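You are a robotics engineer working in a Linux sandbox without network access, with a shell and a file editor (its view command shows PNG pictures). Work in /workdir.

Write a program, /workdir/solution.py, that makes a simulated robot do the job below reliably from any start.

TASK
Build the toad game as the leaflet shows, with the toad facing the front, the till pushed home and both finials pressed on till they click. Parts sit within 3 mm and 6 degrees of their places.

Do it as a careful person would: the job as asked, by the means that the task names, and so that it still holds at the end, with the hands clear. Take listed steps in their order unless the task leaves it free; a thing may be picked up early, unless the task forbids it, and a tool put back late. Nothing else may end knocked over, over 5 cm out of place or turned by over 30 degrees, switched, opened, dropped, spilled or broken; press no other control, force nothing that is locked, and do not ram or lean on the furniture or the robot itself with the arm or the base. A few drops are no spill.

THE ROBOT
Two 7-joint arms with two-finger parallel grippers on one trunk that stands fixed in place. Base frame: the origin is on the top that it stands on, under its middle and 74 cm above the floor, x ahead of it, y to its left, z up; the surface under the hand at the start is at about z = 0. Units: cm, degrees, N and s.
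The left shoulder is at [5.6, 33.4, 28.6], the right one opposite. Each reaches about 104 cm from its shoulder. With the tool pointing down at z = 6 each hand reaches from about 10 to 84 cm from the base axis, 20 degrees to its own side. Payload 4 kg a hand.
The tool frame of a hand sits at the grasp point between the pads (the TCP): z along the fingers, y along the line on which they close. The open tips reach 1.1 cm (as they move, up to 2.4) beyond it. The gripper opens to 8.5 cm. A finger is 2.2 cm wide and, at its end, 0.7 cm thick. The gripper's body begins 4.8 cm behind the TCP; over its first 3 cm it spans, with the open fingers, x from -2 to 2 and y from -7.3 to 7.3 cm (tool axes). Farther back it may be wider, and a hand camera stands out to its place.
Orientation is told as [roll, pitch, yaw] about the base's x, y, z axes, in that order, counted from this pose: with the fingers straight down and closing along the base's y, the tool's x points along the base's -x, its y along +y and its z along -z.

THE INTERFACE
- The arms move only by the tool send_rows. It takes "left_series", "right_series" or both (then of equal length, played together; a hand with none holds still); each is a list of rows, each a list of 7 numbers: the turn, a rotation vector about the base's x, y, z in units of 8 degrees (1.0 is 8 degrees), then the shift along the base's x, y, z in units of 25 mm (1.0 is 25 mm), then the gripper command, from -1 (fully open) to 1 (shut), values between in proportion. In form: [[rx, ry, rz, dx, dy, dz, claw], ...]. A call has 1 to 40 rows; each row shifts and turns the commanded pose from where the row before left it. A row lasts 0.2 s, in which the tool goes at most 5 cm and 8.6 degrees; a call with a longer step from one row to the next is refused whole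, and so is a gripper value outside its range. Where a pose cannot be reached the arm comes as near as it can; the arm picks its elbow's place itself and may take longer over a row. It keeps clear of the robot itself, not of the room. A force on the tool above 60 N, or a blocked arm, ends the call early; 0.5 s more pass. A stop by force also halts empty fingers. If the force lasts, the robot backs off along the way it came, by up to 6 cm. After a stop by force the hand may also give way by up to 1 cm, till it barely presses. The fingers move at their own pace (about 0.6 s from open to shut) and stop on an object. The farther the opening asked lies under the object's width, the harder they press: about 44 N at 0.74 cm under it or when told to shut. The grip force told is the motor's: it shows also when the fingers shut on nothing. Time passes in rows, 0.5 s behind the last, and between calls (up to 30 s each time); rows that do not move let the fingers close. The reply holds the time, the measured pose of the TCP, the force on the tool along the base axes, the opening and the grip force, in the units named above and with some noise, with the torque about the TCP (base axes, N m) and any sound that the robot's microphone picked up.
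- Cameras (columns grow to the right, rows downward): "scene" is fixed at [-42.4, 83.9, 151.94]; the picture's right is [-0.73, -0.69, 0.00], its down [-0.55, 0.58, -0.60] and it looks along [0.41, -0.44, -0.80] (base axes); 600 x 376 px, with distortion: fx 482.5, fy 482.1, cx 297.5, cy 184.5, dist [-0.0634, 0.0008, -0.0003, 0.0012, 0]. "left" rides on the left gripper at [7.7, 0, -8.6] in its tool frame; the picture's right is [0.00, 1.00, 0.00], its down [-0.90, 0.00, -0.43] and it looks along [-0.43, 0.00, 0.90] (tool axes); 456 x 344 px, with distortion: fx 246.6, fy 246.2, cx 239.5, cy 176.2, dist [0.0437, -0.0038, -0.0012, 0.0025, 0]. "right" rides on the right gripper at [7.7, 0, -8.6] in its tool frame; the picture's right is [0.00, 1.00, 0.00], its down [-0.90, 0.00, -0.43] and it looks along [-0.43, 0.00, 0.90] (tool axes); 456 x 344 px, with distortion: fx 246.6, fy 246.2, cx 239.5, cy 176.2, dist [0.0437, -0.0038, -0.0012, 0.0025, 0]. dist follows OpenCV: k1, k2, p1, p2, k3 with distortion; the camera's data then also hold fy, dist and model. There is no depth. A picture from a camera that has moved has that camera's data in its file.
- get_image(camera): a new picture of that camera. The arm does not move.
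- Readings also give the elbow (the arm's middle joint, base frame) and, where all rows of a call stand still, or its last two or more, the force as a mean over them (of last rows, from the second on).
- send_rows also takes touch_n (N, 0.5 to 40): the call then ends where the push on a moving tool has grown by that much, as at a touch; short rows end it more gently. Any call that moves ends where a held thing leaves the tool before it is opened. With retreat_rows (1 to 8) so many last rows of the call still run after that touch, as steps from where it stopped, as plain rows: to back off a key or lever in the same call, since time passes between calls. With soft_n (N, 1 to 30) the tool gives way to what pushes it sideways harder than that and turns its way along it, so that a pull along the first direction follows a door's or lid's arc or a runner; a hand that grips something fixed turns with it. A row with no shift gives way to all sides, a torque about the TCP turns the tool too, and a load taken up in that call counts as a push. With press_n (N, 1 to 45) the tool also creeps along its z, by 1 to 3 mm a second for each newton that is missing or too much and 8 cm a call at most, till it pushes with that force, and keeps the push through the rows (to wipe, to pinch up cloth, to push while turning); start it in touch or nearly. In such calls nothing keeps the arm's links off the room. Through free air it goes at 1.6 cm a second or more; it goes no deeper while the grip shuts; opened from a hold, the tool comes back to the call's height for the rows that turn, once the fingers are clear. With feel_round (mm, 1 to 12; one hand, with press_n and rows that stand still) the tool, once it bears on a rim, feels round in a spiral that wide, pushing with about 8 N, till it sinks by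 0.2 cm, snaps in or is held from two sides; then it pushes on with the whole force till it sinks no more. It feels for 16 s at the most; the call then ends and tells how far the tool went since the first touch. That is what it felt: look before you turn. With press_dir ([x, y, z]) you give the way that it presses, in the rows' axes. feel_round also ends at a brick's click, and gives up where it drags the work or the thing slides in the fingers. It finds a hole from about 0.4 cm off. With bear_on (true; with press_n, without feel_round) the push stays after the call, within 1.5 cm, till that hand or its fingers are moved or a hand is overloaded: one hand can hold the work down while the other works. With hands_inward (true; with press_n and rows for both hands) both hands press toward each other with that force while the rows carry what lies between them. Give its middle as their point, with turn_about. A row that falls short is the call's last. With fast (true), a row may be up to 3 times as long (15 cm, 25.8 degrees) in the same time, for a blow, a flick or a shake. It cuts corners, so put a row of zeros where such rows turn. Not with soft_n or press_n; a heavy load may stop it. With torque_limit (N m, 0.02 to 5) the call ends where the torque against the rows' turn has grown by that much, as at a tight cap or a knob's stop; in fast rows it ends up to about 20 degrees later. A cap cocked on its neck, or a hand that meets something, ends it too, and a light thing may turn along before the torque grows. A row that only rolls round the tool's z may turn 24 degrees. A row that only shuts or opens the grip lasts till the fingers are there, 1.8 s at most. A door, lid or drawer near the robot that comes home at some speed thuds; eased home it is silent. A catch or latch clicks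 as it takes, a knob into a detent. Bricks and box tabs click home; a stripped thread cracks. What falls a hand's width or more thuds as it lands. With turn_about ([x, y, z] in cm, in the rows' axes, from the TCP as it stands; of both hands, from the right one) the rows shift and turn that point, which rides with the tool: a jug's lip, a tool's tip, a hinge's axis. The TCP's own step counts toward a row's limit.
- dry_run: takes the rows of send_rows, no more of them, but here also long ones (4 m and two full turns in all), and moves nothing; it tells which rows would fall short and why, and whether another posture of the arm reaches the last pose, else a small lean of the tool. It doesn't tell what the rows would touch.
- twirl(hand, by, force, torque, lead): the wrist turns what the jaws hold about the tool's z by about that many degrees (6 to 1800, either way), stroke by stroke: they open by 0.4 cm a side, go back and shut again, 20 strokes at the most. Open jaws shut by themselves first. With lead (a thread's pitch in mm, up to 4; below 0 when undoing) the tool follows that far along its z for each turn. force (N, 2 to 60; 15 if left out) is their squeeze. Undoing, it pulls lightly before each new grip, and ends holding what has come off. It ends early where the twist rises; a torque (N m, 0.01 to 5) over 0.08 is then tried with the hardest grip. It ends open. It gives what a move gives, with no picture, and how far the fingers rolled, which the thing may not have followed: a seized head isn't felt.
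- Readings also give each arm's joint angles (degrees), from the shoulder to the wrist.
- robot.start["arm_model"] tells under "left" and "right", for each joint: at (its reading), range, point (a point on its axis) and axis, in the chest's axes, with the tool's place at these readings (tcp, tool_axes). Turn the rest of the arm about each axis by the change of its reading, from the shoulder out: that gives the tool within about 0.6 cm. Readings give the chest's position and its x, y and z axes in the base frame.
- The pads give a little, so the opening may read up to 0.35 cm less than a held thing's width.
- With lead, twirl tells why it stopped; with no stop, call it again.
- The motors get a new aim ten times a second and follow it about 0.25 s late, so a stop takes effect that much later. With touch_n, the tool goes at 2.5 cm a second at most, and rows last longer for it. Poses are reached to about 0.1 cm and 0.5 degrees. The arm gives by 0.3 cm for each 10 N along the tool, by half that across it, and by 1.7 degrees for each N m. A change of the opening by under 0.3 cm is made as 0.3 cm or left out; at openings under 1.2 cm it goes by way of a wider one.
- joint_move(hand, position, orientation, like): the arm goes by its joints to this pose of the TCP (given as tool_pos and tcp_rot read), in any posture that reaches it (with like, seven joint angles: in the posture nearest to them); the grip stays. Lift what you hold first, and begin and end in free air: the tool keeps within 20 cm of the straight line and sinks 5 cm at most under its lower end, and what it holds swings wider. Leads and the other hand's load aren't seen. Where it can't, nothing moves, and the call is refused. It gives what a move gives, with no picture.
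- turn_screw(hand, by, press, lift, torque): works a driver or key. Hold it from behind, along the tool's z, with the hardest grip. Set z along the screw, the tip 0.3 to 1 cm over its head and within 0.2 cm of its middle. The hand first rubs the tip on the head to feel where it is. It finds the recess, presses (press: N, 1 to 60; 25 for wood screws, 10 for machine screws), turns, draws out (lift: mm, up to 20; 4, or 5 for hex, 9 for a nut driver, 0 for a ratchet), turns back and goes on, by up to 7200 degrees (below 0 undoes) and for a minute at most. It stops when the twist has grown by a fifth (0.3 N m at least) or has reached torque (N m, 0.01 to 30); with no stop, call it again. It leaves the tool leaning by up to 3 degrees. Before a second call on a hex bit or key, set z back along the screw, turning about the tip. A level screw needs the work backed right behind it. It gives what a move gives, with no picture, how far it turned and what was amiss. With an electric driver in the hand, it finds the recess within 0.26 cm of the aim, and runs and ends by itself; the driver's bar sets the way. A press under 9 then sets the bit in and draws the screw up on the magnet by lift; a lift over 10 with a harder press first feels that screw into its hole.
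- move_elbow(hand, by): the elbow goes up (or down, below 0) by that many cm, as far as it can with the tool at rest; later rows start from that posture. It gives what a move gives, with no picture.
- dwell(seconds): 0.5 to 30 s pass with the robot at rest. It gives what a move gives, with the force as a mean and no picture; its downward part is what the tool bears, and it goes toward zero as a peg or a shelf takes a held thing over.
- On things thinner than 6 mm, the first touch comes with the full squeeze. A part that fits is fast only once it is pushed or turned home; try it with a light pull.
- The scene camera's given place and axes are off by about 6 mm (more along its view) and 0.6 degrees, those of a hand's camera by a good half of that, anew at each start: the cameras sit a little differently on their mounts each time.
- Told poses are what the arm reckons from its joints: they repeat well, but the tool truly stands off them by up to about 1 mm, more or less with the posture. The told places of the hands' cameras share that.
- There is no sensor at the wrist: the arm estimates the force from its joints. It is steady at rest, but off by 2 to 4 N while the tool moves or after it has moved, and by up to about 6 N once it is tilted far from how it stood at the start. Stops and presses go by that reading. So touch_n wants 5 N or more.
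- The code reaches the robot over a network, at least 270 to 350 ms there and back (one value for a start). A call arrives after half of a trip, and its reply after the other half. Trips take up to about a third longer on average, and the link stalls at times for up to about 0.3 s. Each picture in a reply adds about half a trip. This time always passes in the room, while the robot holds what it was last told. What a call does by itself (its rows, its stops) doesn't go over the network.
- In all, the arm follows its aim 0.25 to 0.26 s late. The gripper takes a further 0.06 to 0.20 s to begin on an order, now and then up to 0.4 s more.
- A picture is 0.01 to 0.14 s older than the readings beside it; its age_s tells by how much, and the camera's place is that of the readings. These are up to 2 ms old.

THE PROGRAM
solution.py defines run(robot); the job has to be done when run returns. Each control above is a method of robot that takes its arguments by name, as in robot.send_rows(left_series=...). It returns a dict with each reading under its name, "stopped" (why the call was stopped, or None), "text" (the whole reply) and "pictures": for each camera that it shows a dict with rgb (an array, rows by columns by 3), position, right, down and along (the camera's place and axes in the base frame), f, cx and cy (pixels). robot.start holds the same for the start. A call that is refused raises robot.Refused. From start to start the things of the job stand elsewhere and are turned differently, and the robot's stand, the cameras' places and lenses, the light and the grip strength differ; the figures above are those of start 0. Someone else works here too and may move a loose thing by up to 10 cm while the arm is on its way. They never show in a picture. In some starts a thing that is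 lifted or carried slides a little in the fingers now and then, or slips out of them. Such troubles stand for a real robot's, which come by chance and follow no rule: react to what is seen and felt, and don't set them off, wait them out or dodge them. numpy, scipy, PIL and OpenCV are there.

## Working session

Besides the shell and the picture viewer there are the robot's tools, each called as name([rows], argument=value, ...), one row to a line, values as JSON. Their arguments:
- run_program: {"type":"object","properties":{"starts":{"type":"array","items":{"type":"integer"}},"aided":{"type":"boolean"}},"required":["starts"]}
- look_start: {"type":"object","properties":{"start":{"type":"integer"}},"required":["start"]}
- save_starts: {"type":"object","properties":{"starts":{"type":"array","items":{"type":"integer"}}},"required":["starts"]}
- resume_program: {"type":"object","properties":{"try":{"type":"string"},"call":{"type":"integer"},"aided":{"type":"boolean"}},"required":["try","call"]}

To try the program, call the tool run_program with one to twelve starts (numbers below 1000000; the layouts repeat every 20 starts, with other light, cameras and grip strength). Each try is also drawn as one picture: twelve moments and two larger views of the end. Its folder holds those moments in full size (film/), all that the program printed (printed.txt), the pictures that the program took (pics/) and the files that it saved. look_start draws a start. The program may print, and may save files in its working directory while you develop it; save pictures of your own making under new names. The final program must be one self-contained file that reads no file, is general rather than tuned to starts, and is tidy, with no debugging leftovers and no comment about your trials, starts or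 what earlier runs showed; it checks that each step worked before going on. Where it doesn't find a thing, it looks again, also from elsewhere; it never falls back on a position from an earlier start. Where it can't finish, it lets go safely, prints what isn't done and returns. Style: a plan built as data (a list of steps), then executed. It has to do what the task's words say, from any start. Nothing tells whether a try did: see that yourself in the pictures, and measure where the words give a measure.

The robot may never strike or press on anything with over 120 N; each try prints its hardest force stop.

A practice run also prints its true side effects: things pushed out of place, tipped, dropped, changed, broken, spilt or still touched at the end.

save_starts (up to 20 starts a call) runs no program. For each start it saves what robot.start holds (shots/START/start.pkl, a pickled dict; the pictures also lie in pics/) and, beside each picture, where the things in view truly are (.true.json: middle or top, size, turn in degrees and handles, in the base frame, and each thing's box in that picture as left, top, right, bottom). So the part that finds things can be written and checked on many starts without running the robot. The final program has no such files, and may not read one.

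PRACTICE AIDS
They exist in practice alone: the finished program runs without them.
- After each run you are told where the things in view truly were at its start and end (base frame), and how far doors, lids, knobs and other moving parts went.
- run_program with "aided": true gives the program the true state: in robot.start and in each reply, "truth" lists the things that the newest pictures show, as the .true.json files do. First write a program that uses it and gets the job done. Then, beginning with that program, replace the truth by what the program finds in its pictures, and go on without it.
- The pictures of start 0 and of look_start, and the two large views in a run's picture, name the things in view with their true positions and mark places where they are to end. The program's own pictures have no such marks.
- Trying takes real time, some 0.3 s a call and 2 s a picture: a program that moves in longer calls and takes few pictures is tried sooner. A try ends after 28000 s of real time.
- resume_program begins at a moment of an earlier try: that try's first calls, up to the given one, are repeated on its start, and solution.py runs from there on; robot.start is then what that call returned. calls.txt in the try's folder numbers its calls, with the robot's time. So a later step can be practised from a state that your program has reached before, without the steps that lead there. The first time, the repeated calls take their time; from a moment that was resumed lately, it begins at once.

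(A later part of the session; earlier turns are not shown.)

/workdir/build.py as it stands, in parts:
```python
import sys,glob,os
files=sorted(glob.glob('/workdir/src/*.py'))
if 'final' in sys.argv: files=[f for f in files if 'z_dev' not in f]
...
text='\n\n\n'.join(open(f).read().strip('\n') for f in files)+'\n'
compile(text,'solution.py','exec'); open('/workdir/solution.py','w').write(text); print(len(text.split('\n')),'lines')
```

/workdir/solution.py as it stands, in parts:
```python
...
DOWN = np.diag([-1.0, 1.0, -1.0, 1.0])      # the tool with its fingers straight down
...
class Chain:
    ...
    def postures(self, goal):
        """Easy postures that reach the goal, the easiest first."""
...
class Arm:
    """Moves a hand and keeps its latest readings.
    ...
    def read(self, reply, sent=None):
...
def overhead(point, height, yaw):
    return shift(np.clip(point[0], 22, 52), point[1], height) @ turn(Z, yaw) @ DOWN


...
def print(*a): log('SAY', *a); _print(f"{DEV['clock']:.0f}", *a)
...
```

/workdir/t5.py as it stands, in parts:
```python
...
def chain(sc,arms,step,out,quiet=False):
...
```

```bash
cd /workdir && cat src/n_job.py && cat src/m_plan.py
```

```text
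# ---------------------------------------------------------------------------
# The job
# ---------------------------------------------------------------------------

AIRSPACE = Shape(1.5, green=[box((-11, 11), (-9, 9), (0, 16.5))])


def overhead(point, height, yaw):
    return shift(np.clip(point[0], 22, 52), point[1], height) @ turn(Z, yaw) @ DOWN


class Askew(Setback):
    """A part lies so in the fingers that it has to be set down and taken anew."""


class Workshop:
    """The two arms and what they know of the table: moving about and looking."""

    def __init__(self, robot):
        self.robot, self.scene, self.surveyed = robot, Scene(), False
        self.arms = self.right, self.left = Arm(robot, "right"), Arm(robot, "left")
        self.right.other, self.left.other = self.left, self.right

    def crossing_height(self, arm, path):
        """The least height at which the hand and its part pass well over everything along a path."""
        if len(self.scene.furnishing) < len(FURNISHING):
            return CLEAR_HEIGHT - 8
        obstacles = self.scene.bodies(arm.part) + [Body(AIRSPACE, self.scene.cabinet)]
        load = hands([SAME], max(arm.gap, arm.opening))
        load += [Body(arm.part.shape, inv(arm.grip.tool))] if arm.part else []
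        for height in range(8, CLEAR_HEIGHT, 2):
            tools = [raised(tool, height) for tool in path[::2] + path[-1:]]
            movers = [Body(shape, tool @ place) for tool in tools for shape, place in load]
            if min(lowest(*body) for body in movers) > 3 and clearance(movers, obstacles, 2.1) > 2:
                return height
        return CLEAR_HEIGHT

    def transit(self, arm, goal):
        """Takes a hand straight up, across and straight down to a pose."""
        path, posture = arm.swing(goal)
        height = self.crossing_height(arm, path)
        path = [raised(pose, height) for pose in path]
        easy = not arm.twisted()
        if easy:
            rise = between(arm.sent, path[0], 3.5) + path[:1] if path[0][2, 3] > arm.sent[2, 3] + 0.3 else []
            easy = arm.play(rise + path[1:]) and not arm.cramped(posture)
            if arm.stopped:
                raise Setback(f"the {arm.side} arm met something")
        if not easy:
            self.unwind(arm, goal, posture)
            arm.go(raised(goal, height))
        if not arm.at(goal):
            arm.go(goal)

    def unwind(self, arm, goal, posture):
        """Takes an arm by its joints to an easy posture over a goal; failing that, by way of one nearer its side."""
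        if arm.tool[2, 3] < CLEAR_HEIGHT - 2:
            arm.glide(raised(arm.sent, CLEAR_HEIGHT))
        over = raised(goal, CLEAR_HEIGHT)
        for share, rise in (0, 0), (0.3, 0), (0.6, 3), (1, 6):
            pose = shift(share * ((40, 20 * arm.outward, over[2, 3]) - over[:3, 3]) + rise * Z) @ over
            if postures := arm.chain.postures(pose):
                with suppress(self.robot.Refused):
                    arm.rearrange(pose, min(postures, key=lambda angles: abs(angles[6] - posture[6])))
                    break
        if not arm.at(over):
            arm.glide(over)

    def park(self, arm):
        """Takes an arm out to its side, with its elbow too."""
        if not arm.parked:
            poses = [overhead((33, 50 * arm.outward), 36, yaw) for yaw in range(0, 360, 45)]
            self.transit(arm, min(poses, key=lambda pose: arm.strain(pose) + apart(arm.tool, pose)[1] / 90))
            if arm.outward * arm.elbow[1] < 30:
                easiest = min(poses, key=arm.strain)
                self.unwind(arm, easiest, arm.chain.postures(easiest)[0])
            arm.parked = True

    def give_turn(self, arm):
        """Clears the table's airspace for one arm."""
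        self.park(arm.other)
        arm.parked = False

    def view(self, arm, point, height, yaw):
        arm.opening = arm.opening if arm.part else OPEN
        self.transit(arm, overhead(point, height, yaw))
        return arm.look()

    def views_round(self, arm, point, height, yaws, off=5):
        return [self.view(arm, point - off * turn(Z, yaw)[:3, 0], height, yaw) for yaw in yaws]

    def looker(self, point):
        """The arm that is to look at a place: one whose camera isn't blocked by a part, and that is near."""
        arm = min(self.arms, key=lambda arm: (
            bool(arm.part), arm.outward * point[1] < -15, arm.parked, -arm.outward * point[1]))
        self.give_turn(arm)
        return arm

    def survey(self):
        """Finds the furnishing, calibrates each hand's camera on the cabinet and finds the parts."""
        overviews = {arm: self.view(arm, (34, y), 42, 0) for arm, y in ((self.right, -22), (self.left, 28))}
        views = list(overviews.values())
        if not self.scene.find_furnishing(FURNISHING["cabinet"], views):
            self.find_cabinet()
        for arm, tray in (self.left, "rack"), (self.right, "board"):
            self.give_turn(arm)
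            self.calibrate(arm, overviews[arm])
            self.scene.find_trays(views)
            self.scene.find_furnishing(FURNISHING["leaflet"], views)
            if tray in self.scene.furnishing:
                self.explore(self.scene.furnishing[tray].middle, [overviews[arm]])
        self.search(thorough=False)
        self.surveyed = True

    def calibrate(self, arm, overview):
        cabinet = self.scene.furnishing["cabinet"]
        for _ in range(3):
            views = [overview, *self.views_round(arm, cabinet.middle, 26, (-90, 180), off=-2)]
            arm.reconcile(views)
            if calibrate(arm.camera, views, cabinet):
                return
            self.find_cabinet()
            self.give_turn(arm)
            overview = self.view(arm, cabinet.middle, 38, 0)
        raise Setback("the cabinet can't be measured")

    def find_cabinet(self):
        """Looks for the cabinet from higher up, from more and more places."""
        known, views = self.scene.furnishing.get("cabinet"), []
        for point in [known.middle if known else (32, 5), (32, 5), (32, -12), (32, 24)]:
            arm = self.looker(point)
            views += [self.view(arm, point, 38, yaw) for yaw in (-90, 180)]
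            if self.scene.find_furnishing(FURNISHING["cabinet"], views):
                self.scene.refine(self.scene.furnishing["cabinet"], views)
                return
        raise Setback("the cabinet can't be found")

    def explore(self, point, earlier=(), thorough=False):
        """Looks at a place from several sides, forgets the parts that are gone from there and adds those not known."""
        arm, scene, views = self.looker(point), self.scene, []
        yaws = (180, 90, -90, 0) if arm is self.left else (180, -30, -90, 90)
        for yaw in yaws[:4 if thorough else 2]:
            with suppress(Setback):
                views += self.views_round(arm, point, 25 + scene.ground(point) / 2, [yaw], 6 * thorough)
        if not views:
            return
        if thorough:    # what has fallen may lie close to the cabinet
            self.track_cabinet(*views, glimpse=True)
        held = [arm.part for arm in self.arms]
        scene.loose = [part for part in scene.loose if part in held or not (part.lost or scene.gone(part, views))]
        known = len(scene.loose)
        views += earlier
        for name in *TRAYS, "leaflet":
            scene.revise(FURNISHING[name], views)
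        scene.find_parts(views, point, thorough)
        for part in scene.loose[known:]:
            scene.refine(part, views)

    def search(self, places=(), thorough=True):
        """Looks for the parts whose whereabouts aren't known: at some likely places first, then all over the table."""
        start = places[0] if places else np.zeros(3)
        grid = [np.array((x, y, 0.0)) for x in (24, 44) for y in range(-44, 45, 22)]
        for point in [*places, *sorted(grid, key=lambda point: length(point - start))]:
            if self.scene.missing():
                self.explore(point, thorough=thorough)

    def track_cabinet(self, *views, glimpse=False):
        """Follows small shifts of the cabinet. A mere glimpse of it is too little to tell that it is gone."""
        cabinet = self.scene.furnishing["cabinet"]
        pose, found = settle(cabinet, views, (0.3, 0.3, 0, 0, 0, 1.5), self.scene.bodies(cabinet), (7, 3, 1.5))
        if found.support > 0.28:
            cabinet.pose = pose
        elif found.count > 30 and not glimpse:
            cabinet.lost = True
            raise Setback("the cabinet isn't where it was")

    def track_part(self, arm, view):
        """Measures how a wall or the till lies between the fingers, in which it may have slid or pivoted."""
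        part, pads = arm.part, np.array((0, 0, fingertip(arm.grip.width) - 0.8))
        follow = follow_till if part.shape is TILL else follow_wall
        held, support = follow(part.shape, view, inv(arm.grip.tool), pads, [*view.hand, *self.scene.bodies(part)])
        if support < 0.3:
            raise Askew(f"the {part.kind.name} has shifted in the fingers")
        arm.grip, part.pose = arm.grip._replace(tool=inv(held)), view.tool @ held
# ---------------------------------------------------------------------------
# Choosing grips and ways
# ---------------------------------------------------------------------------

# A way to take or leave a part: its pose and the fingers' opening there. It is
# left on the "table", in its "seat" or in the other "hand", which takes a twin of it by a grip.
Hold = namedtuple("Hold", "cost pose opening place twin grip", defaults=["table", None, None])
Carry = namedtuple("Carry", "cost arm part grip source")
Drag = namedtuple("Drag", "cost arm way landing")
LIFTS = (0.4, 1.5, 3, 6, 10)
OVER_GAME = 24      # a height at which the hand is over the game
CLEAR_HEIGHT = 34   # and one at which it is over everything with any part
FARTHEST = 32       # how far a hand goes over to the other's side if it must
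STEEPEST = 56       # the most that the hand leans near the table
AJAR = 0.8          # how far from home the till is let go
GAP = 0.35          # between a part and the cabinet when they are lined up
SPREAD = 3.0        # the fingers' opening when they drag a wall
MOST_STRAIN = 12


def cheapest(options):
    return min(filter(None, options), key=lambda option: option.cost, default=None)


def hands(tools, gap):
    return [Body(shape, tool) for tool in tools for shape in gripper_shapes(round(gap, 1))]


def room(tools, gap, obstacles, enough=0.6):
    """How far the hand stays from the table and the obstacles at these poses; its body needs more."""
    least = enough
    for shape, margin in zip(gripper_shapes(round(gap, 1)), (0, 0.35)):
        bodies = [Body(shape, tool) for tool in tools]
        least = min(least, clearance(bodies, obstacles, enough + margin) - margin,
                    min(lowest(*body) for body in bodies) - margin)
    return least


def way_out(tool):
    """The steepest direction in which the open fingers leave a part without pushing it."""
    return unit(Z - tool[2, 1] * tool[:3, 1])


def pinches(shape, pose):
    """Rough grips from above for a part that lies any way: wherever the pads would meet it at opposite points.

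    A small part turns to suit the fingers, so for it slanting and shallow grips count too, as a last resort.
    """
    tilts, leans, most_doubt = ([0], (0, -25, 25), 0) if shape in WALLS else ((0, -20, 20), range(-42, 43, 14), 8)
    points, centres = apply(pose, shape.skin), (apply(pose, shape.middle), crown(shape, pose) - 0.4 * Z)
    axes = [(turn(Z, yaw) @ turn(X, tilt))[:3, 1] for yaw in range(0, 360, 15) for tilt in tilts]
    axes += [*pose[:3, :3].T, *-pose[:3, :3].T]
    for centre, axis, lean, side, depth in itertools.product(centres, axes, leans, (0, -0.9, 0.9), (1, 0.2)):
        level = turn(Z, heading(axis) - 90)
        tips = shift(centre) @ align(level[:3, 1], axis) @ level @ turn(Y, lean) @ DOWN @ shift(side, 0, depth)
        local = apply(inv(tips), points)
        local = local[(np.abs(local[:, 0]) < 1) & (local[:, 2] < 0)]
        if len(local) and 2 * EMPTY < (width := np.ptp(local[:, 1])) < OPEN - 0.5:
            near, far = (local[way * local[:, 1] > np.max(way * local[:, 1]) - 0.06, ::2] for way in (-1, 1))
            slant, bite = length(near[:, None] - far).min() / width, -max(near[:, 1].min(), far[:, 1].min())
            doubt = 10 * max(0, slant - 0.15) + 25 * max(0, 0.3 - bite)
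            if doubt <= most_doubt:
                tool = tips @ shift(0, local[:, 1].max() - width / 2, -fingertip(width))
                yield Grip(inv(pose) @ tool, width, (8 + doubt if doubt else 3) + width + abs(side) - depth, True)


class Planner:
    """Finds how a part gets to its seat: straight, or set down or handed over on the way.

    It remembers what it has worked out, so it serves for one state of the scene only.
    """

    def __init__(self, scene, arms, part, step, cabinet):
        self.arms, self.part, self.step, self.cabinet, self.misses = arms, part, step, cabinet, scene.misses
        self.around = scene.bodies(part, scene.furnishing["cabinet"], *scene.fitted.values()) + [Body(STAND, SAME)]
        self.obstacles = self.around + [Body(shape, cabinet @ place) for shape, place in scene.game()]
        self.known = {}

    def remembered(self, work, *arguments):
        key = work.__name__, *(item.round(2).tobytes() if isinstance(item, np.ndarray) else item for item in arguments)
            self.known[key] = work(*arguments)

    def hold(self, arm, pose, grip):
        """How the hand takes or leaves the part at this pose, from above; None if it can't."""
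        tool = pose @ grip.tool
        lean = slope(-tool[:3, 2])
        if lean > STEEPEST or room([tool], grip.width, self.obstacles) < 0.06:
            return None
        way = [shift(lift * way_out(tool)) @ tool for lift in LIFTS]
        for play in 0.8, 0.5, 0.3, 0.15:
            opening = min(grip.width + 2 * play, OPEN)
            free = room(way, opening, self.obstacles + [Body(self.part.shape, pose)])
            if free > min(0.5 * play, 0.25) and room([tool], opening, self.obstacles) > 0.04:
                cost = max(arm.strain(tool), arm.strain(raised(tool, OVER_GAME))) + (lean / 40) ** 2 + 0.3 / free
                cost += sum(1 + (other is arm) for other, miss in self.misses if within(tool, miss, 1, 20))
                return Hold(cost + 2 * abs(tool[2, 1]), pose, opening) if cost < MOST_STRAIN else None
        return None

    def seating(self, arm, grip):
        """The best way to bring the part, so held, into its seat."""
        def option(seat):
            if self.part.shape is not TILL:
                hold = self.hold(arm, self.cabinet @ seat, grip)
                return hold and hold._replace(place="seat")
            way = [self.cabinet @ shift(np.add(self.step.gates[0], (0, y, 0))) @ seat for y in (-GAP, 1, 3, 6 - AJAR)]
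            first, last = self.hold(arm, way[0], grip), self.hold(arm, way[-1], grip)
            free = clearance([Body(TILL, pose) for pose in way], self.around, 1)
            if first and last and free > 0.2:
                return Hold(max(first.cost, last.cost) + 0.3 / free, self.cabinet @ seat, last.opening, "seat")
            return None

        return None if grip.rough else cheapest(option(self.step.seat @ twin) for twin in self.part.kind.twins)

    def can_seat(self):
        return any(self.onward(arm, grip, 1) for arm in self.arms for grip in self.part.kind.grips)

    def spots(self, arm):
        """Free places on an arm's side of the table, the roomy and near ones first."""
        places = np.array(list(itertools.product(range(15, 56, 4), arm.outward * np.arange(-12, 61, 4), [0.0])))
        free = np.min([shape.distance(apply(inv(pose), places + 0.4 * Z)) for shape, pose in self.obstacles], 0)
        feet = np.vstack([apply(pose, shape.corners)[:, :2] for shape, pose in self.obstacles])
        sides = ConvexHull(feet).equations      # the table reaches at least as far as the things on it
        free = np.minimum(free, 4 - np.max(places[:, :2] @ sides[:, :2].T + sides[:, 2], axis=1))
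        free -= min(self.part.shape.radius, 6)
        merit = np.minimum(free, 6) - 0.12 * length(places - self.part.middle) - 0.2 * np.abs(places[:, 0] - 39)
        chosen = []
        for index in np.argsort(-merit):
            if free[index] > 0 and all(length(places[index] - place) > 9 for place in chosen):
                chosen.append(places[index])
        return chosen[:4]

    def layings(self, arm, grip, rotation):
        """Ways to set the part down so turned, each with the pose in which it then comes to rest."""
        kind, rest = self.part.kind, resting(self.part.shape, rotation)
        back = -(rest @ grip.tool)[:3, 2]
        rock = np.clip(slope(back) - 42, 0, kind.steady if slope(rest[:3, 2]) < 1 else 0)
        rocked = shift(0, 0, 0.1) @ resting(kind.shape, turn(unit(np.cross(back, Z)), rock) @ rotation)
        for spot in self.remembered(self.spots, arm) if slope(back) - rock < STEEPEST else []:
            places = [shift(spot) @ turn(Z, angle) for angle in range(0, 360, 45)]
            options = [(self.hold(arm, place @ rocked, grip), place @ rest) for place in places
                       if clearance([Body(kind.shape, place @ rest)], self.obstacles, 1.1) > 1]
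            yield from sorted((option for option in options if option[0]), key=lambda option: option[0].cost)

    def staging(self, arm, grip, carries):
        """Where to set down the part, so held, to get it to its seat in so many more carries."""
        best = None
        for rotation, _ in self.part.kind.rests:
            for hold, landing in itertools.islice(self.layings(arm, grip, rotation), 10):
                if carry := self.remembered(self.carry, landing, carries):
                    best = cheapest([best, hold._replace(cost=hold.cost + carry.cost / 2)])
                    if carry.cost < 3 * carries:
                        break
            if best:
                break
        return best

    def riddance(self, arm, grip):
        """Where to set down the part at all: as it can lie, or else as it hangs from the hand."""
        for rotation, _ in self.part.kind.rests:
            for hold, _ in self.layings(arm, grip, rotation):
                return hold
        hanging, opening = resting(self.part.shape, DOWN @ inv(grip.tool)), min(grip.width + 1.6, OPEN)
        poses = [shift(spot) @ turn(Z, yaw) @ hanging for spot in self.spots(arm) for yaw in range(0, 360, 45)]
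        costs = [arm.strain(pose @ grip.tool) - 10 * clearance(hands([pose @ grip.tool], opening), self.obstacles, 1)
                 for pose in poses]
        return cheapest(Hold(cost, pose, opening) for cost, pose in zip(costs, poses))

    def handover(self, giver, grip):
        """Where to hold out the part so that the other hand takes it by a grip that serves for the seat."""
        taker, opening, options = giver.other, 4.0, []
        giving = hands([grip.tool @ shift(0, 0, -back) for back in (0, 4, 8)], min(grip.width + 1.6, OPEN))
        for wanted, twin in itertools.product(self.part.kind.grips, self.part.kind.twins):
            tool = twin @ wanted.tool
            taking = hands([tool @ shift(0, 0, -back) for back in (0, 4, 8)], opening)
            if not options and self.onward(taker, wanted, 1) and clearance(taking, giving, 2.1) > 2:
                spread = align(tool[:3, 2] - grip.tool[:3, 2], giver.outward * Y)
                for y, roll in itertools.product((-20, 0, 20), range(0, 360, 45)):
                    pose = shift(38, y, 26) @ turn(Y, roll) @ spread @ shift(-self.part.shape.middle)
                    bodies = [Body(shape, pose @ place) for shape, place in [*giving, *taking, (self.part.shape, SAME)]]
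                    if min(lowest(*body) for body in bodies) > 5 and clearance(bodies, self.obstacles, 3.1) > 3:
                        cost = giver.strain(pose @ grip.tool) + taker.strain(pose @ tool) + pose[2, :3] @ tool[:3, 2]
                        options.append(Hold(cost + 4, pose, opening, "hand", twin, wanted))
        return cheapest(option for option in options if option.cost < MOST_STRAIN)

    def onward(self, arm, grip, carries):
        """Where the part, so held, is to go next to be in its seat after so many carries."""
        key = arm, grip.tool.round(2).tobytes(), grip.rough, carries
            self.known[key] = self.seating(arm, grip) if carries == 1 else self.staging(arm, grip, carries - 1)
            if carries == 2 and self.part.shape.radius > 8 and not self.known[key]:
                self.known[key] = self.handover(arm, grip)

    def carry(self, pose, carries):
        """The first of so many carries that take the part from this pose to its seat, or None."""
        takings, best = [], None
        for arm, grip in itertools.product(self.arms, self.part.kind.grips):
            if arm.outward * pose[1, 3] > -15 and (carries > 1 or self.onward(arm, grip, 1)):
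                hold = cheapest(self.hold(arm, pose @ twin, grip) for twin in self.part.kind.twins)
                takings += [Carry(hold.cost + grip.effort + arm.parked, arm, self.part, grip, hold)] if hold else []
        for taking in sorted(takings, key=lambda taking: taking.cost):
            if (not best or carries == 1) and (target := self.onward(taking.arm, taking.grip, carries)):
                best = cheapest([best, taking._replace(cost=taking.cost + target.cost)])
        return best

    def salvage(self):
        """Any way to pick the part up, if only to set it down in the open."""
        kind, pose, best = self.part.kind, self.part.pose, None
        takings = [(pose @ twin, grip) for twin in kind.twins for grip in kind.grips]
        takings += [(pose, grip) for grip in pinches(*self.part)]
        arms = [arm for arm in self.arms if arm.outward * pose[1, 3] > -FARTHEST]
        for (twin, grip), arm in itertools.product(sorted(takings, key=lambda taking: taking[1].effort), arms):
            if (not best or grip.effort < best.cost) and (hold := self.hold(arm, twin, grip)):
                best = cheapest([best, Carry(hold.cost + grip.effort, arm, self.part, grip, hold)])
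        return best

    def slides(self):
        """Ways along which the part can be slid, as lists of motions, the shortest first."""
        (shape, pose), middle = self.part, self.part.middle
        lifted = shift(0, 0, 0.3) @ pose
        overlap = min(clearance([Body(shape, lifted)], self.obstacles, 1), 0) - 0.1
        queue, motions = [(0, [(0, 0, 0)])], {}
        while queue and len(motions) < 12000:
            distance, places = heapq.heappop(queue)
            x, y, angle = place = places[-1]
            if place not in motions:
                motions[place] = shift(x, y, 0) @ about(middle, turn(Z, 6 * angle))
                if clearance([Body(shape, motions[place] @ lifted)], self.obstacles, 0.1) > overlap:
                    yield [motions[place] for place in places]
                    for step in itertools.product((-1, 0, 1), repeat=3):
                        heapq.heappush(queue, (distance + length(step), places + [tuple(np.add(place, step))]))

    def dragging(self):
        """How two fingertips, pressed on a fallen wall, slide it to the nearest place where it can be gripped."""
        def strain(arm, *tools):
            return max(arm.strain(tool) if arm.outward * tool[1, 3] > 2 - FARTHEST else np.inf for tool in tools)

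        def open_to_hand(tool):
            return (clearance(hands([tool], OPEN), self.obstacles, 1.1) > 1
                    and min(strain(arm, tool) for arm in self.arms) < MOST_STRAIN / 2)

        (shape, pose), middle, kind = self.part, self.part.middle, self.part.kind
        up = pose[:3, 1] * np.sign(pose[2, 1])
        if shape not in WALLS or slope(up) > 35:
            return None
        flat = shift(*middle[:2], 0) @ resting(shape, align(up, Z) @ pose)
        takers = [flat @ twin @ grip.tool for twin in kind.twins for grip in kind.grips]
        takers = [tool for tool in takers if slope(-tool[:3, 2]) < 10]
        pressers = [shift(middle + along * pose[:3, 0] + (0.4 + fingertip(SPREAD)) * Z)
                    @ turn(Z, heading(pose[:3, 0]) + roll) @ DOWN for along in (0, -3, 3) for roll in range(0, 360, 90)]
        pressers = [(arm, tool) for tool in pressers for arm in self.arms if strain(arm, tool) < MOST_STRAIN
                    and room([shift(lift * Z) @ tool for lift in LIFTS], SPREAD, self.obstacles) > 0.2]
        for way in self.slides() if pressers else []:
            if (clearance([Body(shape, way[-1] @ flat)], self.obstacles, 0.1) > 0
                    and any(open_to_hand(way[-1] @ tool) for tool in takers)):
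                drags = [Drag(strain(arm, tool, way[-1] @ tool) + length(tool[:2, 3] - middle[:2]) / 2,
                              arm, [motion @ tool for motion in way], way[-1] @ flat) for arm, tool in pressers]
                if drag := cheapest(drag for drag in drags
                                    if drag.cost < MOST_STRAIN and room(drag.way, SPREAD, self.obstacles) > 0.2):
                    return drag
        return None
```

```bash
cd /workdir && cat src/o_build.py
```

```text
MOST_TRIES = 24     # for one step
MOST_TIME = 3600    # seconds for the whole job


class Builder(Workshop):
    """Carries out the steps of a plan."""

    def __init__(self, robot, plan):
        super().__init__(robot)
        self.plan, self.doubted = plan, set()
        self.actions = {
            "set in": self.set_in, "slide down": self.slide_down, "slide in": self.slide_in,
            "check facing": self.check_facing, "press down": partial(self.press, forces=[12]),
            "click on": partial(self.press, forces=[25, 45]), "push home": self.push_home}

    def planner(self, part, step, cabinet=None):
        return Planner(self.scene, self.arms, part, step, self.scene.cabinet if cabinet is None else cabinet)

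    @property
    def holder(self):
        return next((arm for arm in self.arms if arm.part), None)

    def undone(self):
        fitted = self.scene.fitted
        return [step for step in self.plan if step.name not in fitted or not fitted[step.name].fast]

    def build(self):
        """Works through the plan. It is done when a last look shows every part in its seat."""
        tries = Counter()
        while max(tries.values(), default=0) < MOST_TRIES and max(arm.clock for arm in self.arms) < MOST_TIME:
            step = next(iter(self.undone()), None)
            name = step.name if step else "last look"
            try:
                if not self.surveyed:
                    self.survey()
                if any(thing.lost for thing in [*self.scene.loose, self.scene.furnishing["cabinet"]]):
                    self.regain()
                    continue
                if step:
                    self.advance(step)
                else:
                    self.review()
                    if not self.undone():
                        return
            except (Setback, self.robot.Refused) as setback:
                print(f"{name}: {setback}")
            tries[name] += 1
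        raise Setback(f"no progress with the {name}")

    def advance(self, step):
        """Brings a step on by one carry, or makes its part fast once it is in."""
        if step.name in self.scene.fitted:
            self.actions[step.finish](step)
            self.scene.fitted[step.name].fast = True
        elif arm := self.holder or self.fetch(step):
            try:
                self.deliver(arm, step)
            except Askew as setback:
                print(f"{step.name}: {setback}")
                self.set_aside(self.holder)

    def withdraw(self):
        """Lets go of what is still held and takes the hands clear."""
        for _ in range(3):
            with suppress(Setback, self.robot.Refused):
                if self.holder:
                    self.set_aside(self.holder)
        for arm in self.arms * 2:
            with suppress(Setback, self.robot.Refused):
                self.park(arm)

    # Checking the work

    def regain(self):
        """Finds again what has been moved or has fallen. A fall may have hit the game, or ended in a seat."""
        scene, cabinet = self.scene, self.scene.furnishing["cabinet"]
        if cabinet.lost:
            self.find_cabinet()
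        if scene.fitted and any(part.lost and length(part.middle[:2] - cabinet.middle[:2]) < 14 + part.shape.radius
                                and part.middle[2] > DECK for part in scene.loose):
            self.review()
        lost = [part for part in scene.loose if part.lost]
        scene.loose = [part for part in scene.loose if not part.lost]
        scene.mistakes += lost
        self.search([part.middle for part in lost])
        for step, part in itertools.product(self.plan, list(scene.loose)):
            seated = part.lies_as(Fitted(step.kind, step.seat, cabinet), 0.25, 6)
            if seated and step.name not in {*scene.fitted, *self.doubted}:
                scene.seat_part(step.name, part, step.seat, not step.finish)
                self.doubted.add(step.name)

    def front_views(self):
        cabinet = self.scene.furnishing["cabinet"]
        yaws = heading(cabinet.pose[:3, 1]) + np.array([-45, 45])
        return self.views_round(self.looker(cabinet.middle), cabinet.middle, 28, yaws)

    def check_facing(self, step):
        """A square foot also fits its socket turned. Then the part counts as loose, to be taken out again."""
        scene, views = self.scene, self.front_views()
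        for view in views:
            self.track_cabinet(view)
        fitted = scene.fitted.pop(step.name)
        turned = [Thing(step.kind, fitted.pose @ turn(Z, angle)) for angle in range(0, 360, 90)]
        merits = [scene.refine(part, views) * max(scene.agreement(part, views).score, 1) for part in turned]
        if max(merits) > 1.1 * merits[0]:
            scene.loose.append(turned[np.argmax(merits)])
            raise Setback("it doesn't face the front")
        scene.fitted[step.name] = fitted

    def review(self):
        """Looks the game over from both sides of its front."""
        scene, views = self.scene, self.front_views()
        self.inspect(views)
        offsets = scene.offsets(views)
        for step in filter(lambda step: step.name in offsets, self.plan):
            if step.insert == "slide in":
                scene.fitted[step.name].fast = offsets[step.name][1] > -0.2
            elif step.insert == "set in" and length(offsets[step.name]) > 0.5:
                scene.unseat(step.name)

    def inspect(self, views):
        """Strikes from the fitted parts those that the views don't show in their seats."""
        for view in views:
            self.track_cabinet(view)
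        for name, part in list(self.scene.fitted.items()):
            if self.scene.gone(part, views):
                self.scene.unseat(name)

    # Taking and leaving parts

    def fetch(self, step):
        """Picks up a part for a step and gives the arm that holds it; or prepares for that and gives None."""
        parts = [part for part in self.scene.loose if part.kind is step.kind]
        on_game = [part for part in parts if self.scene.ground(part.middle) == DECK]
        planners = [self.planner(part, step) for part in on_game or parts]
        if not planners:
            return self.search()
        if not planners[0].can_seat():
            return self.make_room(planners[0].part, step)
        ways = (cheapest(planner.carry(planner.part.pose, carries) for planner in planners) for carries in (1, 2, 3))
        carry = next(filter(None, ways), None) or cheapest(planner.salvage() for planner in planners)
        if not carry:
            return self.drag(planners[0])
        with self.scene.attempt(carry.arm, carry.source.pose @ carry.grip.tool):
            self.pick_up(carry)
        return carry.arm

    def pick_up(self, carry):
        arm, part, grip, opening = carry.arm, carry.part, carry.grip, carry.source.opening
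        part.pose = carry.source.pose
        tool = part.pose @ grip.tool
        out, obstacles = way_out(tool), self.scene.bodies()
        back = next((back for back in (8, 10, 12, 15) if room([shift(back * out) @ tool], OPEN, obstacles) > 0.4), 18)
        self.give_turn(arm)
        arm.opening = OPEN
        self.transit(arm, shift(back * out) @ tool)
        self.confirm(part, arm.look())
        tool = part.pose @ grip.tool
        tips = apply(tool, gripper_shapes(round(opening, 1))[0].corners)
        above = min(np.max(apply(part.pose, part.shape.corners) @ out) - np.min(tips @ out) + 0.6, 8)
        arm.set_fingers(opening)
        arm.close_in(shift(above * out) @ tool)
        arm.feel(tool, 0.5, TOUCH + 1)
        if arm.at(tool, 0.25):
            arm.set_fingers(SHUT)
        closed = arm.tool
        if arm.fits(grip):
            arm.glide(shift(2.5 * out) @ arm.sent, 0.7)
            if arm.gap > EMPTY and not arm.fits(grip):
                arm.feel(closed)
        if not arm.fits(grip):
            part.lost = True
            arm.set_fingers(opening)
            arm.move(8 * out)
            raise Setback(f"the fingers didn't get hold of the {part.kind.name}")
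        arm.part, arm.grip = part, grip._replace(tool=grip.tool @ shift(apply(inv(tool), closed[:3, 3]) * (1, 0, 1)))
        arm.move(5 * Z, 1.5)

    def confirm(self, part, view):
        """Measures a part from close by, and makes sure that it and its neighbours haven't been moved."""
        before = part.middle
        for other in self.scene.loose:
            other.lost = length(other.middle - before) < 16 and self.scene.gone(other, [view])
        support = self.scene.refine(part, [view])
        moved = length(part.middle - before) > 0.6
        part.lost |= support < (0.45 if moved else 0.2)
        if moved or any(other.lost for other in self.scene.loose):
            raise Setback("a part isn't where it was seen")
        if part.shape in WALLS and slope(part.pose[:3, 2]) < 10:    # one view from above tells its ends badly
            along = part.pose[:3, 0]
            part.pose = shift((before - part.middle) @ along * along) @ part.pose

    def deliver(self, arm, step):
        """Takes the part in a hand to its seat, or to where it can be taken anew."""
        part = arm.part
        if "red" in part.kind.colours and not arm.grip.rough:
            self.track_part(arm, arm.look())
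        planner = self.planner(part, step)
        target = next(filter(None, (planner.onward(arm, arm.grip, carries) for carries in (1, 2, 3))), None)
        if not target:
            raise Askew(f"the {part.kind.name} can't be brought on as it is held")
        if target.place != "seat":
            return (self.set_down if target.place == "table" else self.hand_over)(arm, target)
        seat = inv(self.scene.cabinet) @ target.pose
        self.give_turn(arm)
        with self.scene.attempt(arm, target.pose @ arm.grip.tool):
            self.actions[step.insert](arm, step, seat)
        self.scene.seat_part(step.name, part, seat, not step.finish)
        self.release(arm, target.opening)
        if step.insert == "slide in":
            arm.move(-2 * self.scene.cabinet[:3, 1], 0.8)
        arm.move(3 * Z, 0.8)
        arm.go(raised(arm.sent, OVER_GAME))
        arm.set_fingers(OPEN)
        self.inspect([arm.look()])

    def release(self, arm, opening):
        arm.part = None
        arm.set_fingers(opening)

    def set_aside(self, arm):
        target = self.planner(arm.part, None).riddance(arm, arm.grip)
        if not target:
            raise Setback("there is no place to set the part down")
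        self.set_down(arm, target)

    def set_down(self, arm, target):
        part, tool = arm.part, target.pose @ arm.grip.tool
        self.give_turn(arm)
        self.transit(arm, shift(0, 0, 2 + part.shape.radius) @ tool)
        arm.feel(shift(0, 0, -0.8) @ tool, 0.5)
        part.lost = True
        self.release(arm, target.opening)
        arm.move(7 * way_out(tool), 1.5)
        self.explore(part.middle)
        self.search([part.middle])

    def hand_over(self, giver, target):
        """Holds a part out, and lets go of it once the other hand has it."""
        def aside(arm, tool):
            return shift(0, 14 * arm.outward, 0) @ tool @ shift(0, 0, -8)

        part, taker = giver.part, giver.other
        self.give_turn(giver)
        self.transit(giver, target.pose @ giver.grip.tool)
        part.pose = part.pose @ target.twin
        taker.opening, taker.parked = OPEN, False
        self.transit(taker, aside(taker, part.pose @ target.grip.tool))
        taker.go(part.pose @ target.grip.tool @ shift(0, 0, -8), 2)
        seen, _ = settle(part, [taker.look()], (0.3, 0.3, 0.3, 3, 3, 3), hands([giver.tool], giver.gap))
        tool = seen @ target.grip.tool
        taker.set_fingers(target.opening)
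        taker.feel(tool, 0.5, TOUCH + 3)
        if taker.at(tool, 0.4):
            taker.set_fingers(SHUT)
        if taker.fits(target.grip):
            self.release(giver, giver.gap + 1.6)
            taker.part, taker.grip = part, target.grip
        idle = giver if taker.part else taker
        idle.set_fingers(max(idle.opening, target.opening))
        clear = aside(idle, idle.sent)
        idle.go(idle.sent @ shift(0, 0, -8), 1.5)
        idle.go(clear)
        self.park(idle)
        if idle is taker:
            raise Askew(f"the {part.kind.name} couldn't be handed over")

    # Bringing parts into their seats

    def aim(self, arm, seat, offset):
        """The tool's pose that puts the part in its seat, but for an offset in the cabinet's frame."""
        return self.scene.cabinet @ shift(offset) @ seat @ arm.grip.tool

    def sight(self, arm, follow=True, glimpse=False):
        view = arm.look()
        self.track_cabinet(view, glimpse=glimpse)
        if not arm.fits(arm.grip):
            raise Askew(f"the {arm.part.kind.name} has shifted in the fingers")
        if follow and "red" in arm.part.kind.colours:
            self.track_part(arm, view)

    def short_by(self, arm, seat, back=Z):
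        """How far each corner of the part in the hand still is from its seat, along a direction of the cabinet."""
        part = inv(self.scene.cabinet) @ arm.tool @ inv(arm.grip.tool)
        return (apply(part, arm.part.shape.corners) - apply(seat, arm.part.shape.corners)) @ back

    def set_in(self, arm, step, seat):
        """Lowers a small part into its socket or onto its pin. A touch on the rim tells how deep it then has to go."""
        gate = step.gates[0][2]
        self.transit(arm, self.aim(arm, seat, max(gate + 2, 18.5 - seat[2, 3]) * Z))
        for side in 1, -1, 1:
            self.sight(arm)
            beside = side * np.array(step.beside)
            arm.go(self.aim(arm, seat, beside + (gate + 1.6) * Z))
            arm.feel(self.aim(arm, seat, beside + (gate - 0.7) * Z))
            slid = self.short_by(arm, seat).mean() - gate
            if -0.4 < slid < 1.4:
                arm.grip = arm.grip._replace(tool=arm.grip.tool @ shift(slid * arm.tool[2, :3]))
                arm.move(GAP * Z)
                self.sight(arm)
                arm.close_in(self.aim(arm, seat, (gate + GAP) * Z))
                arm.feel(self.aim(arm, seat, -0.4 * Z))
                if self.short_by(arm, seat).mean() > 0.28:
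                    arm.press(10, feel_round=2)
                    arm.feel(shift(0, 0, -gate - 1) @ arm.sent)
                if self.short_by(arm, seat).mean() < 0.28:
                    return
            arm.move(2.5 * Z, 1)
        raise Askew(f"the {step.name} won't go in")

    def slide_down(self, arm, step, seat):
        """Threads a wall's ends into their grooves and slides it down to the deck."""
        leaning = seat @ turn(Y, 1 - len(step.gates))       # a side wall's top keeps off the tall groove's bottom
        self.transit(arm, self.aim(arm, leaning, step.gates[0] + 3.5 * Z))
        self.sight(arm)
        for gate in step.gates:
            if not any(self.thread(arm, leaning, gate, width) for width in (0.12, 0.18, 0.18, 0.25)):
                raise Askew(f"the {step.name} won't enter its grooves")
        for _ in range(4):
            arm.feel(self.aim(arm, seat, -0.8 * Z), 0.5, TOUCH + 2)
            left = self.short_by(arm, seat).mean()
            if left < 2.2:
                return
            arm.glide(self.aim(arm, seat, (left + 0.5) * Z), 0.4, touch_n=2 * TOUCH)
            self.sight(arm)
        raise Askew(f"the {step.name} sticks in its grooves")

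    def thread(self, arm, seat, gate, width):
        """Wriggles a wall's foot down into the mouths of its grooves; backs out if it won't enter."""
        arm.feel(self.aim(arm, seat, gate + 1.1 * Z), 0.5)
        self.sight(arm)
        arm.go(self.aim(arm, seat, gate + 0.4 * Z))
        angles, heights = np.linspace(0, 10 * np.pi, 40), np.linspace(0.3, -0.8, 40)
        wriggles = [shift(width * np.sin(angle), width * np.cos(angle), 0) @ turn(Z, 3.5 * width * np.sin(1.4 * angle))
                    for angle in angles]
        arm.play([self.aim(arm, seat @ wriggle, gate + height * Z) for wriggle, height in zip(wriggles, heights)],
                 touch_n=TOUCH + 3)
        arm.feel(self.aim(arm, seat, gate - 1.6 * Z))
        self.sight(arm, follow=gate[2] > 5)     # lower down, the posts hide the wall's end
        depth = gate[2] - self.short_by(arm, seat)
        if depth.min() < 0.8:
            arm.move((depth.max() + 1.1) * Z, 0.7)
        return depth.min() >= 0.8

    def slide_in(self, arm, step, seat):
        """Lines the till up before its opening and slides it nearly home."""
        for rise in 0, 0, -0.25, 0.25:
            gate = step.gates[0] + rise * Z
            self.transit(arm, self.aim(arm, seat, gate + (0, 2.3, 14)))     # the front corners show beside the till
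            self.sight(arm)
            arm.go(self.aim(arm, seat, gate - GAP * Y + 12 * Z))
            arm.go(self.aim(arm, seat, gate - GAP * Y + 2 * Z))
            self.track_part(arm, arm.look())
            try:
                if self.enter(arm, seat, gate):
                    arm.feel(self.aim(arm, seat, (0, -AJAR, 0.1)), 0.4, TOUCH + 5)
                    self.track_cabinet(arm.look(), glimpse=True)
                    if self.short_by(arm, seat, -Y).mean() < 2.5:
                        return
            finally:
                if arm.part and self.short_by(arm, seat, -Y).mean() >= 2.5:
                    arm.glide(self.aim(arm, seat, gate - GAP * Y), 0.5)
        raise Askew("the till won't go in")

    def enter(self, arm, seat, gate):
        """Leads one corner of the till into the opening, lays it against the side and swings the other in."""
        cocked = seat @ about((5, 6, 0), turn(Z, 4))
        for pose, offset, guarded in ((cocked, (-0.3, -GAP, 0), True), (cocked, (-0.3, 0.45, 0), True),
                                      (cocked, (0.17, 0.45, 0), False), (seat, (0.15, 0.45, 0), True),
                                      (seat, (0.03, 1.6, 0), True)):
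            goal = self.aim(arm, pose, gate + offset)
            arm.feel(goal, 0.25) if guarded else arm.glide(goal, 0.15)
            if not arm.at(goal, 0.3, 1.5):
                return False
        self.sight(arm, glimpse=True)
        return self.short_by(arm, seat, -Y).mean() < -gate[1] - 1

    def bring_fingertips(self, poses, lift):
        """Takes the handier arm's shut fingers to above the easiest of some poses; gives that arm and pose."""
        obstacles = self.scene.bodies()
        arm, pose = min(itertools.product(self.arms, poses), key=lambda pair: (
            pair[0].strain(pair[1]) + 2 * pair[0].parked + apart(pair[0].tool, pair[1])[1] / 90
            - 20 * room([shift(0, 0, 0.3) @ pair[1]], SHUT, obstacles, 0.2)))
        self.give_turn(arm)
        arm.opening = SHUT
        self.transit(arm, shift(0, 0, lift) @ pose)
        return arm, pose

    def press(self, step, forces):
        """Presses a part down at each of its tops. It counts as loose if it then stands too high or too low."""
        part = self.scene.fitted[step.name]
        if any(abs(self.press_top(part, top, forces)) > slack for top, slack in part.kind.tops):
            self.scene.unseat(step.name)
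            self.doubted.add(step.name)
            raise Setback("it doesn't sit at the height of its seat")

    def press_top(self, part, top, forces):
        """Presses with the shut fingers, harder till the part clicks. A touch then tells how high it still stands."""
        tips = shift(apply(part.pose, top) + fingertip(SHUT) * Z)
        arm, pose = self.bring_fingertips([tips @ turn(Z, yaw) @ DOWN for yaw in range(0, 360, 30)], 5)
        pressing = grounded(gripper_shapes(SHUT)[0], pose, [part])
        arm.set_fingers(SHUT)

        def height():
            arm.feel(shift(0, 0, -1) @ pressing)
            return (arm.tool - pressing)[2, 3]

        found = height()
        for force in forces if found > -0.6 else []:
            heard = arm.press(force, 6)
            found = height()
            if "snap" in heard or "click" in heard:
                break
        arm.glide(shift(0, 0, 1.5) @ arm.sent, 1)
        arm.go(raised(arm.sent, OVER_GAME))
        return found

    def push_home(self, step):
        """Pushes on the till's knob with the shut fingers, a little past where it is home."""
        till = self.scene.fitted[step.name].pose
        inward = till[:3, 1]
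        arm, start = self.bring_fingertips([till @ shift(0, -6.3, 0.8 + fingertip(SHUT)) @ turn(Z, yaw) @ DOWN
                                            for yaw in (-90, 90)], 10)
        arm.go(start, 0.5, touch_n=TOUCH + 3)
        arm.glide(shift(2.9 * inward) @ start, 0.25, touch_n=30)
        arm.move(-1.5 * inward, 0.8)
        arm.go(raised(arm.sent, OVER_GAME))

    # Making room

    def drag(self, planner):
        """Slides a wall that can't be gripped where it lies to where it can."""
        drag, planner.part.lost = planner.dragging(), True
        if not drag:
            raise Setback("the part can't be reached")
        arm, start = drag.arm, drag.way[0]
        self.give_turn(arm)
        arm.opening = SPREAD
        self.transit(arm, shift(0, 0, 8) @ start)
        arm.feel(shift(0, 0, -1) @ start, 0.5)
        touch = shift(0, 0, (arm.tool - start)[2, 3])
        planner.part.pose = drag.landing
        arm.play([touch @ tool for tool in [start] * 3 + drag.way], press_n=8)
        arm.move(8 * Z, 1.5)

    def make_room(self, till, step):
        """Pushes the cabinet back a little, if something stands in the till's way."""
        scene = self.scene
        for distance in np.arange(1, 4.6, 0.5):
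            planner = self.planner(till, step, scene.cabinet @ shift(0, distance, 0))
            if clearance([Body(CABINET, planner.cabinet)], planner.around, 1) > 0.3 and planner.can_seat():
                break
        else:
            raise Setback("there is no room at the seat")
        pushers = [(arm, scene.cabinet @ shift(0, -10.1, 4.7 + fingertip(OPEN)) @ turn(Z, yaw) @ DOWN)
                   for arm in self.arms for yaw in (-90, 90)]
        arm, tool = min(pushers, key=lambda pusher: pusher[0].strain(pusher[1]) + pusher[0].parked
                        - 10 * room([shift(-0.8 * scene.cabinet[:3, 1]) @ pusher[1]], OPEN, planner.around))
        inward = scene.cabinet[:3, 1]
        self.give_turn(arm)
        arm.opening = OPEN
        self.transit(arm, shift(10 * Z - 0.8 * inward) @ tool)
        self.track_cabinet(arm.look())
        arm.go(shift(-0.8 * inward) @ tool, 0.5, touch_n=TOUCH + 3)
        arm.glide(shift((distance + 0.2) * inward) @ tool, 0.3, touch_n=25)
        arm.move(-0.8 * inward)
        arm.move(10 * Z)
        scene.furnishing["cabinet"].lost = True


def run(robot):
    builder = Builder(robot, PLAN)
    try:
        builder.build()
        outcome = "The toad game is built."
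    except Exception as trouble:    # whatever it is, the hands still have to let go and get clear
        undone = [step.name for step in builder.undone()] or ["the last look"]
        outcome = f"Giving up: {trouble}. Not done: {', '.join(undone)}."
    builder.withdraw()
    print(outcome)
```

```bash
cd /workdir && cp tmp/final_023.py solution.py && grep -n "#38[0-9]\|#39[0-9]" runs/029_start199/log.txt | cut -c1-260 | head -50; tail -5 runs/029_start199/calls.txt | cut -c1-300; sed -n 380,396p runs/029_start199/calls.txt | cut -c1-300
```

```text
541:815#380 r close_in<pick_up 4 [7.55 -13.39 5.57] e [0.04 -0.02 0.02] 0.3 F [-0 1 1] g 4.05 
542:816#381 r close_in<pick_up 2 [7.61 -13.32 5.64] e [-0.02 -0.09 -0.05] 0.3 F [-1 -0 -0] g 4.05 
543:817#382 r close_in<pick_up 2 [7.58 -13.40 5.54] e [0.01 -0.01 0.05] 0.3 F [-1 -0 0] g 4.05 
544:818#383 r close_in<pick_up 2 [7.58 -13.39 5.59] e [0.01 -0.02 -0.00] 0.3 F [0 -1 0] g 4.05 
545:820#384 r feel<pick_up 6 [7.63 -13.44 2.66] e [-0.04 0.03 0.06] 0.3 F [1 -0 1] g 4.05 
546:822#385 r set_fingers<pick_up 1 [7.62 -13.44 2.69] e [-0.01 0.01 -0.00] 0.3 F [1 -0 1] g 2.33 
547:823#386 r pick_up<dev_pick 4 [7.60 -13.46 5.19] e [0.01 0.03 -0.00] 0.3 F [0 -1 -2] g 2.33 
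548:825#387 r pick_up<dev_pick 4 [7.61 -13.44 10.15] e [-0.00 -0.01 0.04] 0.2 F [0 -0 -1] g 2.33 
549:834#388 r transit<dev_transit 46 [23.03 -15.23 22.03] e [17.06 -1.87 -0.03] 155.0 F [0 -0 1] g 2.33 q [5 76 -154 141 50 115 175]  right hand out of reach, approached as far as the arm can: row 25 (row 25: joint 7 at its end (1 is at the shoulder); short by
550:836#389 r unwind<transit 4 [22.89 -15.23 25.40] e [0.14 0.00 8.60] 0.1 F [-0 -0 1] g 2.33 q [6 73 -157 136 48 117 175]  right hand out of reach, approached as far as the arm can: row 2 (row 2: joint 6, 7 at its end (1 is at the shoulder); short by 2.7 cm a
551:836#390 try JM right [40 -17 34]
552:836#391 try JM right [40 -18 34]
553:836#392 try JM right [40 -19 37]
554:836#393 try JM right [40 -20 40]
555:838#394 r unwind<transit 21 [22.88 -15.22 25.34] e [17.21 -1.88 8.66] 154.6 F [-0 0 1] g 2.33 q [6 73 -158 136 48 117 176]  right hand out of reach, approached as far as the arm can: row 1 (row 1: joint 6, 7 at its end (1 is at the shoulder); short by 1.0 
556:839#395 r transit<dev_transit 21 [22.76 -15.17 25.36] e [17.33 -1.93 -3.36] 154.3 F [0 0 2] g 2.33 q [6 73 -158 136 48 117 176]  right hand out of reach, approached as far as the arm can: row 1 (row 1: joint 6, 7 at its end (1 is at the shoulder); short by
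557:839#395 SAY left finial: the right hand didn't get where it was sent
558:841#396 r unwind<transit 3 [22.66 -15.20 26.23] e [0.10 0.03 7.77] 0.1 F [1 -1 -0] g 2.33 q [6 72 -158 135 47 118 176]  right hand out of reach, approached as far as the arm can: row 1 (row 1: joint 6, 7 at its end (1 is at the shoulder); short by 2.0 cm a
559:841#397 try JM right [40 -17 34]
560:841#398 try JM right [40 -18 34]
561:841#399 try JM right [40 -19 37]
458 959.1 s send_rows
459 961.5 s send_rows
460 962.5 s send_rows
461 965.0 s send_rows
462 966.2 s send_rows
380 817.0 s send_rows
381 818.2 s send_rows
382 820.3 s send_rows
383 821.7 s send_rows
384 823.3 s send_rows
385 824.9 s send_rows
386 834.3 s send_rows
387 835.6 s send_rows
388 838.0 s send_rows
389 839.0 s send_rows
390 840.6 s send_rows
391 843.0 s send_rows
392 844.0 s send_rows
393 845.8 s send_rows
394 848.1 s send_rows
395 849.2 s send_rows
396 850.9 s send_rows
```

```bash
cd /workdir && cat ed.py && cat > mk_test.py <<'EOF'
import glob,os,sys
files=[f for f in sorted(glob.glob('/workdir/src/*.py')) if 'z_dev' not in f]
files.sort(key=lambda f:os.path.basename(f).replace('c2_','c_z'))
text='\n\n\n'.join(open(f).read().strip('\n') for f in files)+'\n\n'+open(sys.argv[1]).read()
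compile(text,'solution.py','exec'); open('/workdir/solution.py','w').write(text)
EOF
cat > tmp/test_a.py <<'EOF'
def fmt(v, d=0): return '[' + ' '.join(f'{x:.{d}f}' for x in np.ravel(v)) + ']'
def run(robot):
    print(robot.start.keys())
    robot.start = {**robot.start, 'pictures': {c: robot.get_image(camera=c)['pictures'][c] for c in ('left', 'right')}}
    arm = Arm(robot, 'right'); arm.opening = 0
    print(fmt(arm.angles), fmt(arm.tool[:3, 3]), fmt(arm.chain.low), fmt(arm.chain.high), arm.elbow, fmt(Rotation.from_matrix((arm.tool @ DOWN)[:3, :3]).as_euler('xyz', degrees=True)))
    def jm(pose, like):
        o = Rotation.from_matrix((pose @ DOWN)[:3, :3]).as_euler("xyz", degrees=True)
        try:
            r = robot.joint_move(hand='right', position=pose[:3, 3].tolist(), orientation=o.tolist(), **({} if like is None else dict(like=like.tolist())))
            arm.read(r); print('  OK', fmt(arm.angles), fmt(arm.tool[:3, 3])); return True
        except robot.Refused as e:
            print('  refused', fmt(pose[:3, 3]), like is not None and fmt(like), str(e)[:400]); return False
    pose = overhead((40, -17), 34, 0)
    print('postures', [fmt(p) for p in arm.chain.postures(pose)])
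    for p in arm.chain.postures(pose):
        if jm(pose, p): return
    for by in (10, -10):
        try:
            r = robot.move_elbow(hand='right', by=by); arm.read(r); print('elbow', by, fmt(arm.angles), arm.elbow, r['text'][-300:])
        except robot.Refused as e: print('refused', e)
    jm(pose, None)
EOF
python mk_test.py tmp/test_a.py; grep -n "#37[0-9]" runs/029_start199/log.txt | cut -c1-220
```

```text
def edit(p,*pairs):
    p='/workdir/src/'+p+'.py'; s=open(p).read()
    for a,b in pairs:
        if isinstance(a,tuple):
            i=s.index(a[0]); j=s.index(a[1],i) if a[1] else len(s); s=s[:i]+b+s[j:]
        else:
            assert s.count(a)==1,(p,a,s.count(a)); s=s.replace(a,b)
    open(p,'w').write(s)
522:783#370 r transit<dev_transit 21 [22.08 -8.97 25.03] e [-0.08 0.11 -0.03] 0.3 F [0 -1 2] g 8.47 q [70 1 14 117 -0 62 95] 
523:783#371 LOOK 64 r view<views_round 
524:786#372 r transit<dev_transit 9 [22.08 -5.92 25.01] e [-0.08 0.06 -0.01] 0.2 F [-0 -2 2] g 8.47 q [72 5 13 113 -1 62 32] 
525:786#373 LOOK 65 r view<views_round 
526:793#374 r transit<dev_transit 25 [22.09 -17.95 24.96] e [-0.09 0.09 0.04] 0.3 F [-1 0 2] g 8.47 q [60 -9 15 126 2 63 -137] 
527:793#375 LOOK 66 r view<views_round 
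528:793#375    measure cabinet track_cabinet<explore [0.16 -0.14 0.00 0.00 0.00 -0.07 -0.14 -0.04] sup 0.80
529:793#375    measure board refine<revise [0.21 -0.04 0.00 0.00 0.00 0.09 -0.11 -0.08] sup 0.79
530:793#375    measure rack refine<revise [0.06 0.13 0.00 0.00 0.00 -0.66 -0.10 -0.26] sup 0.77
531:793#375    find_parts till[28.6 -32.0 2.3]/0 finial[42.7 -33.0 1.9]/101 finial[8.3 -13.4 1.1]/101 (3.7s)
532:793#375    measure finial refine<explore [-0.00 0.00 0.00 0.00 0.00 -0.05 -0.09 -0.06] sup 0.52
533:793#375 EXPLORED views 63 66 4s
534:793#375 FOUND finial [8.3 -13.4 1.1] tilt 101 level true [([8.3, -13.3, 1.1], 101, 92.0)]
535:793#375 PICK finial right g [3] 2.4 rough cost 5.2 open 4.0 [8.3 -13.4 1.1] level lean 43
536:809#376 r transit<dev_transit 38 [7.70 -13.40 21.95] e [0.06 -0.03 0.05] 0.3 F [0 -1 -1] g 8.47 q [118 11 -23 134 35 74 23] 
537:811#377 r transit<dev_transit 4 [7.72 -13.52 10.77] e [0.04 0.09 -0.05] 0.3 F [1 -1 -0] g 8.47 q [125 33 -19 141 49 55 -2] 
538:811#378 LOOK 67 r pick_up<dev_pick 
539:811#378    measure finial refine<confirm [-0.17 0.03 0.00 0.00 0.00 0.50 0.00 0.00] sup 0.66
540:813#379 r set_fingers<pick_up 1 [7.71 -13.50 10.79] e [0.03 0.02 -0.05] 0.3 F [1 -2 -0] g 4.05 
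```

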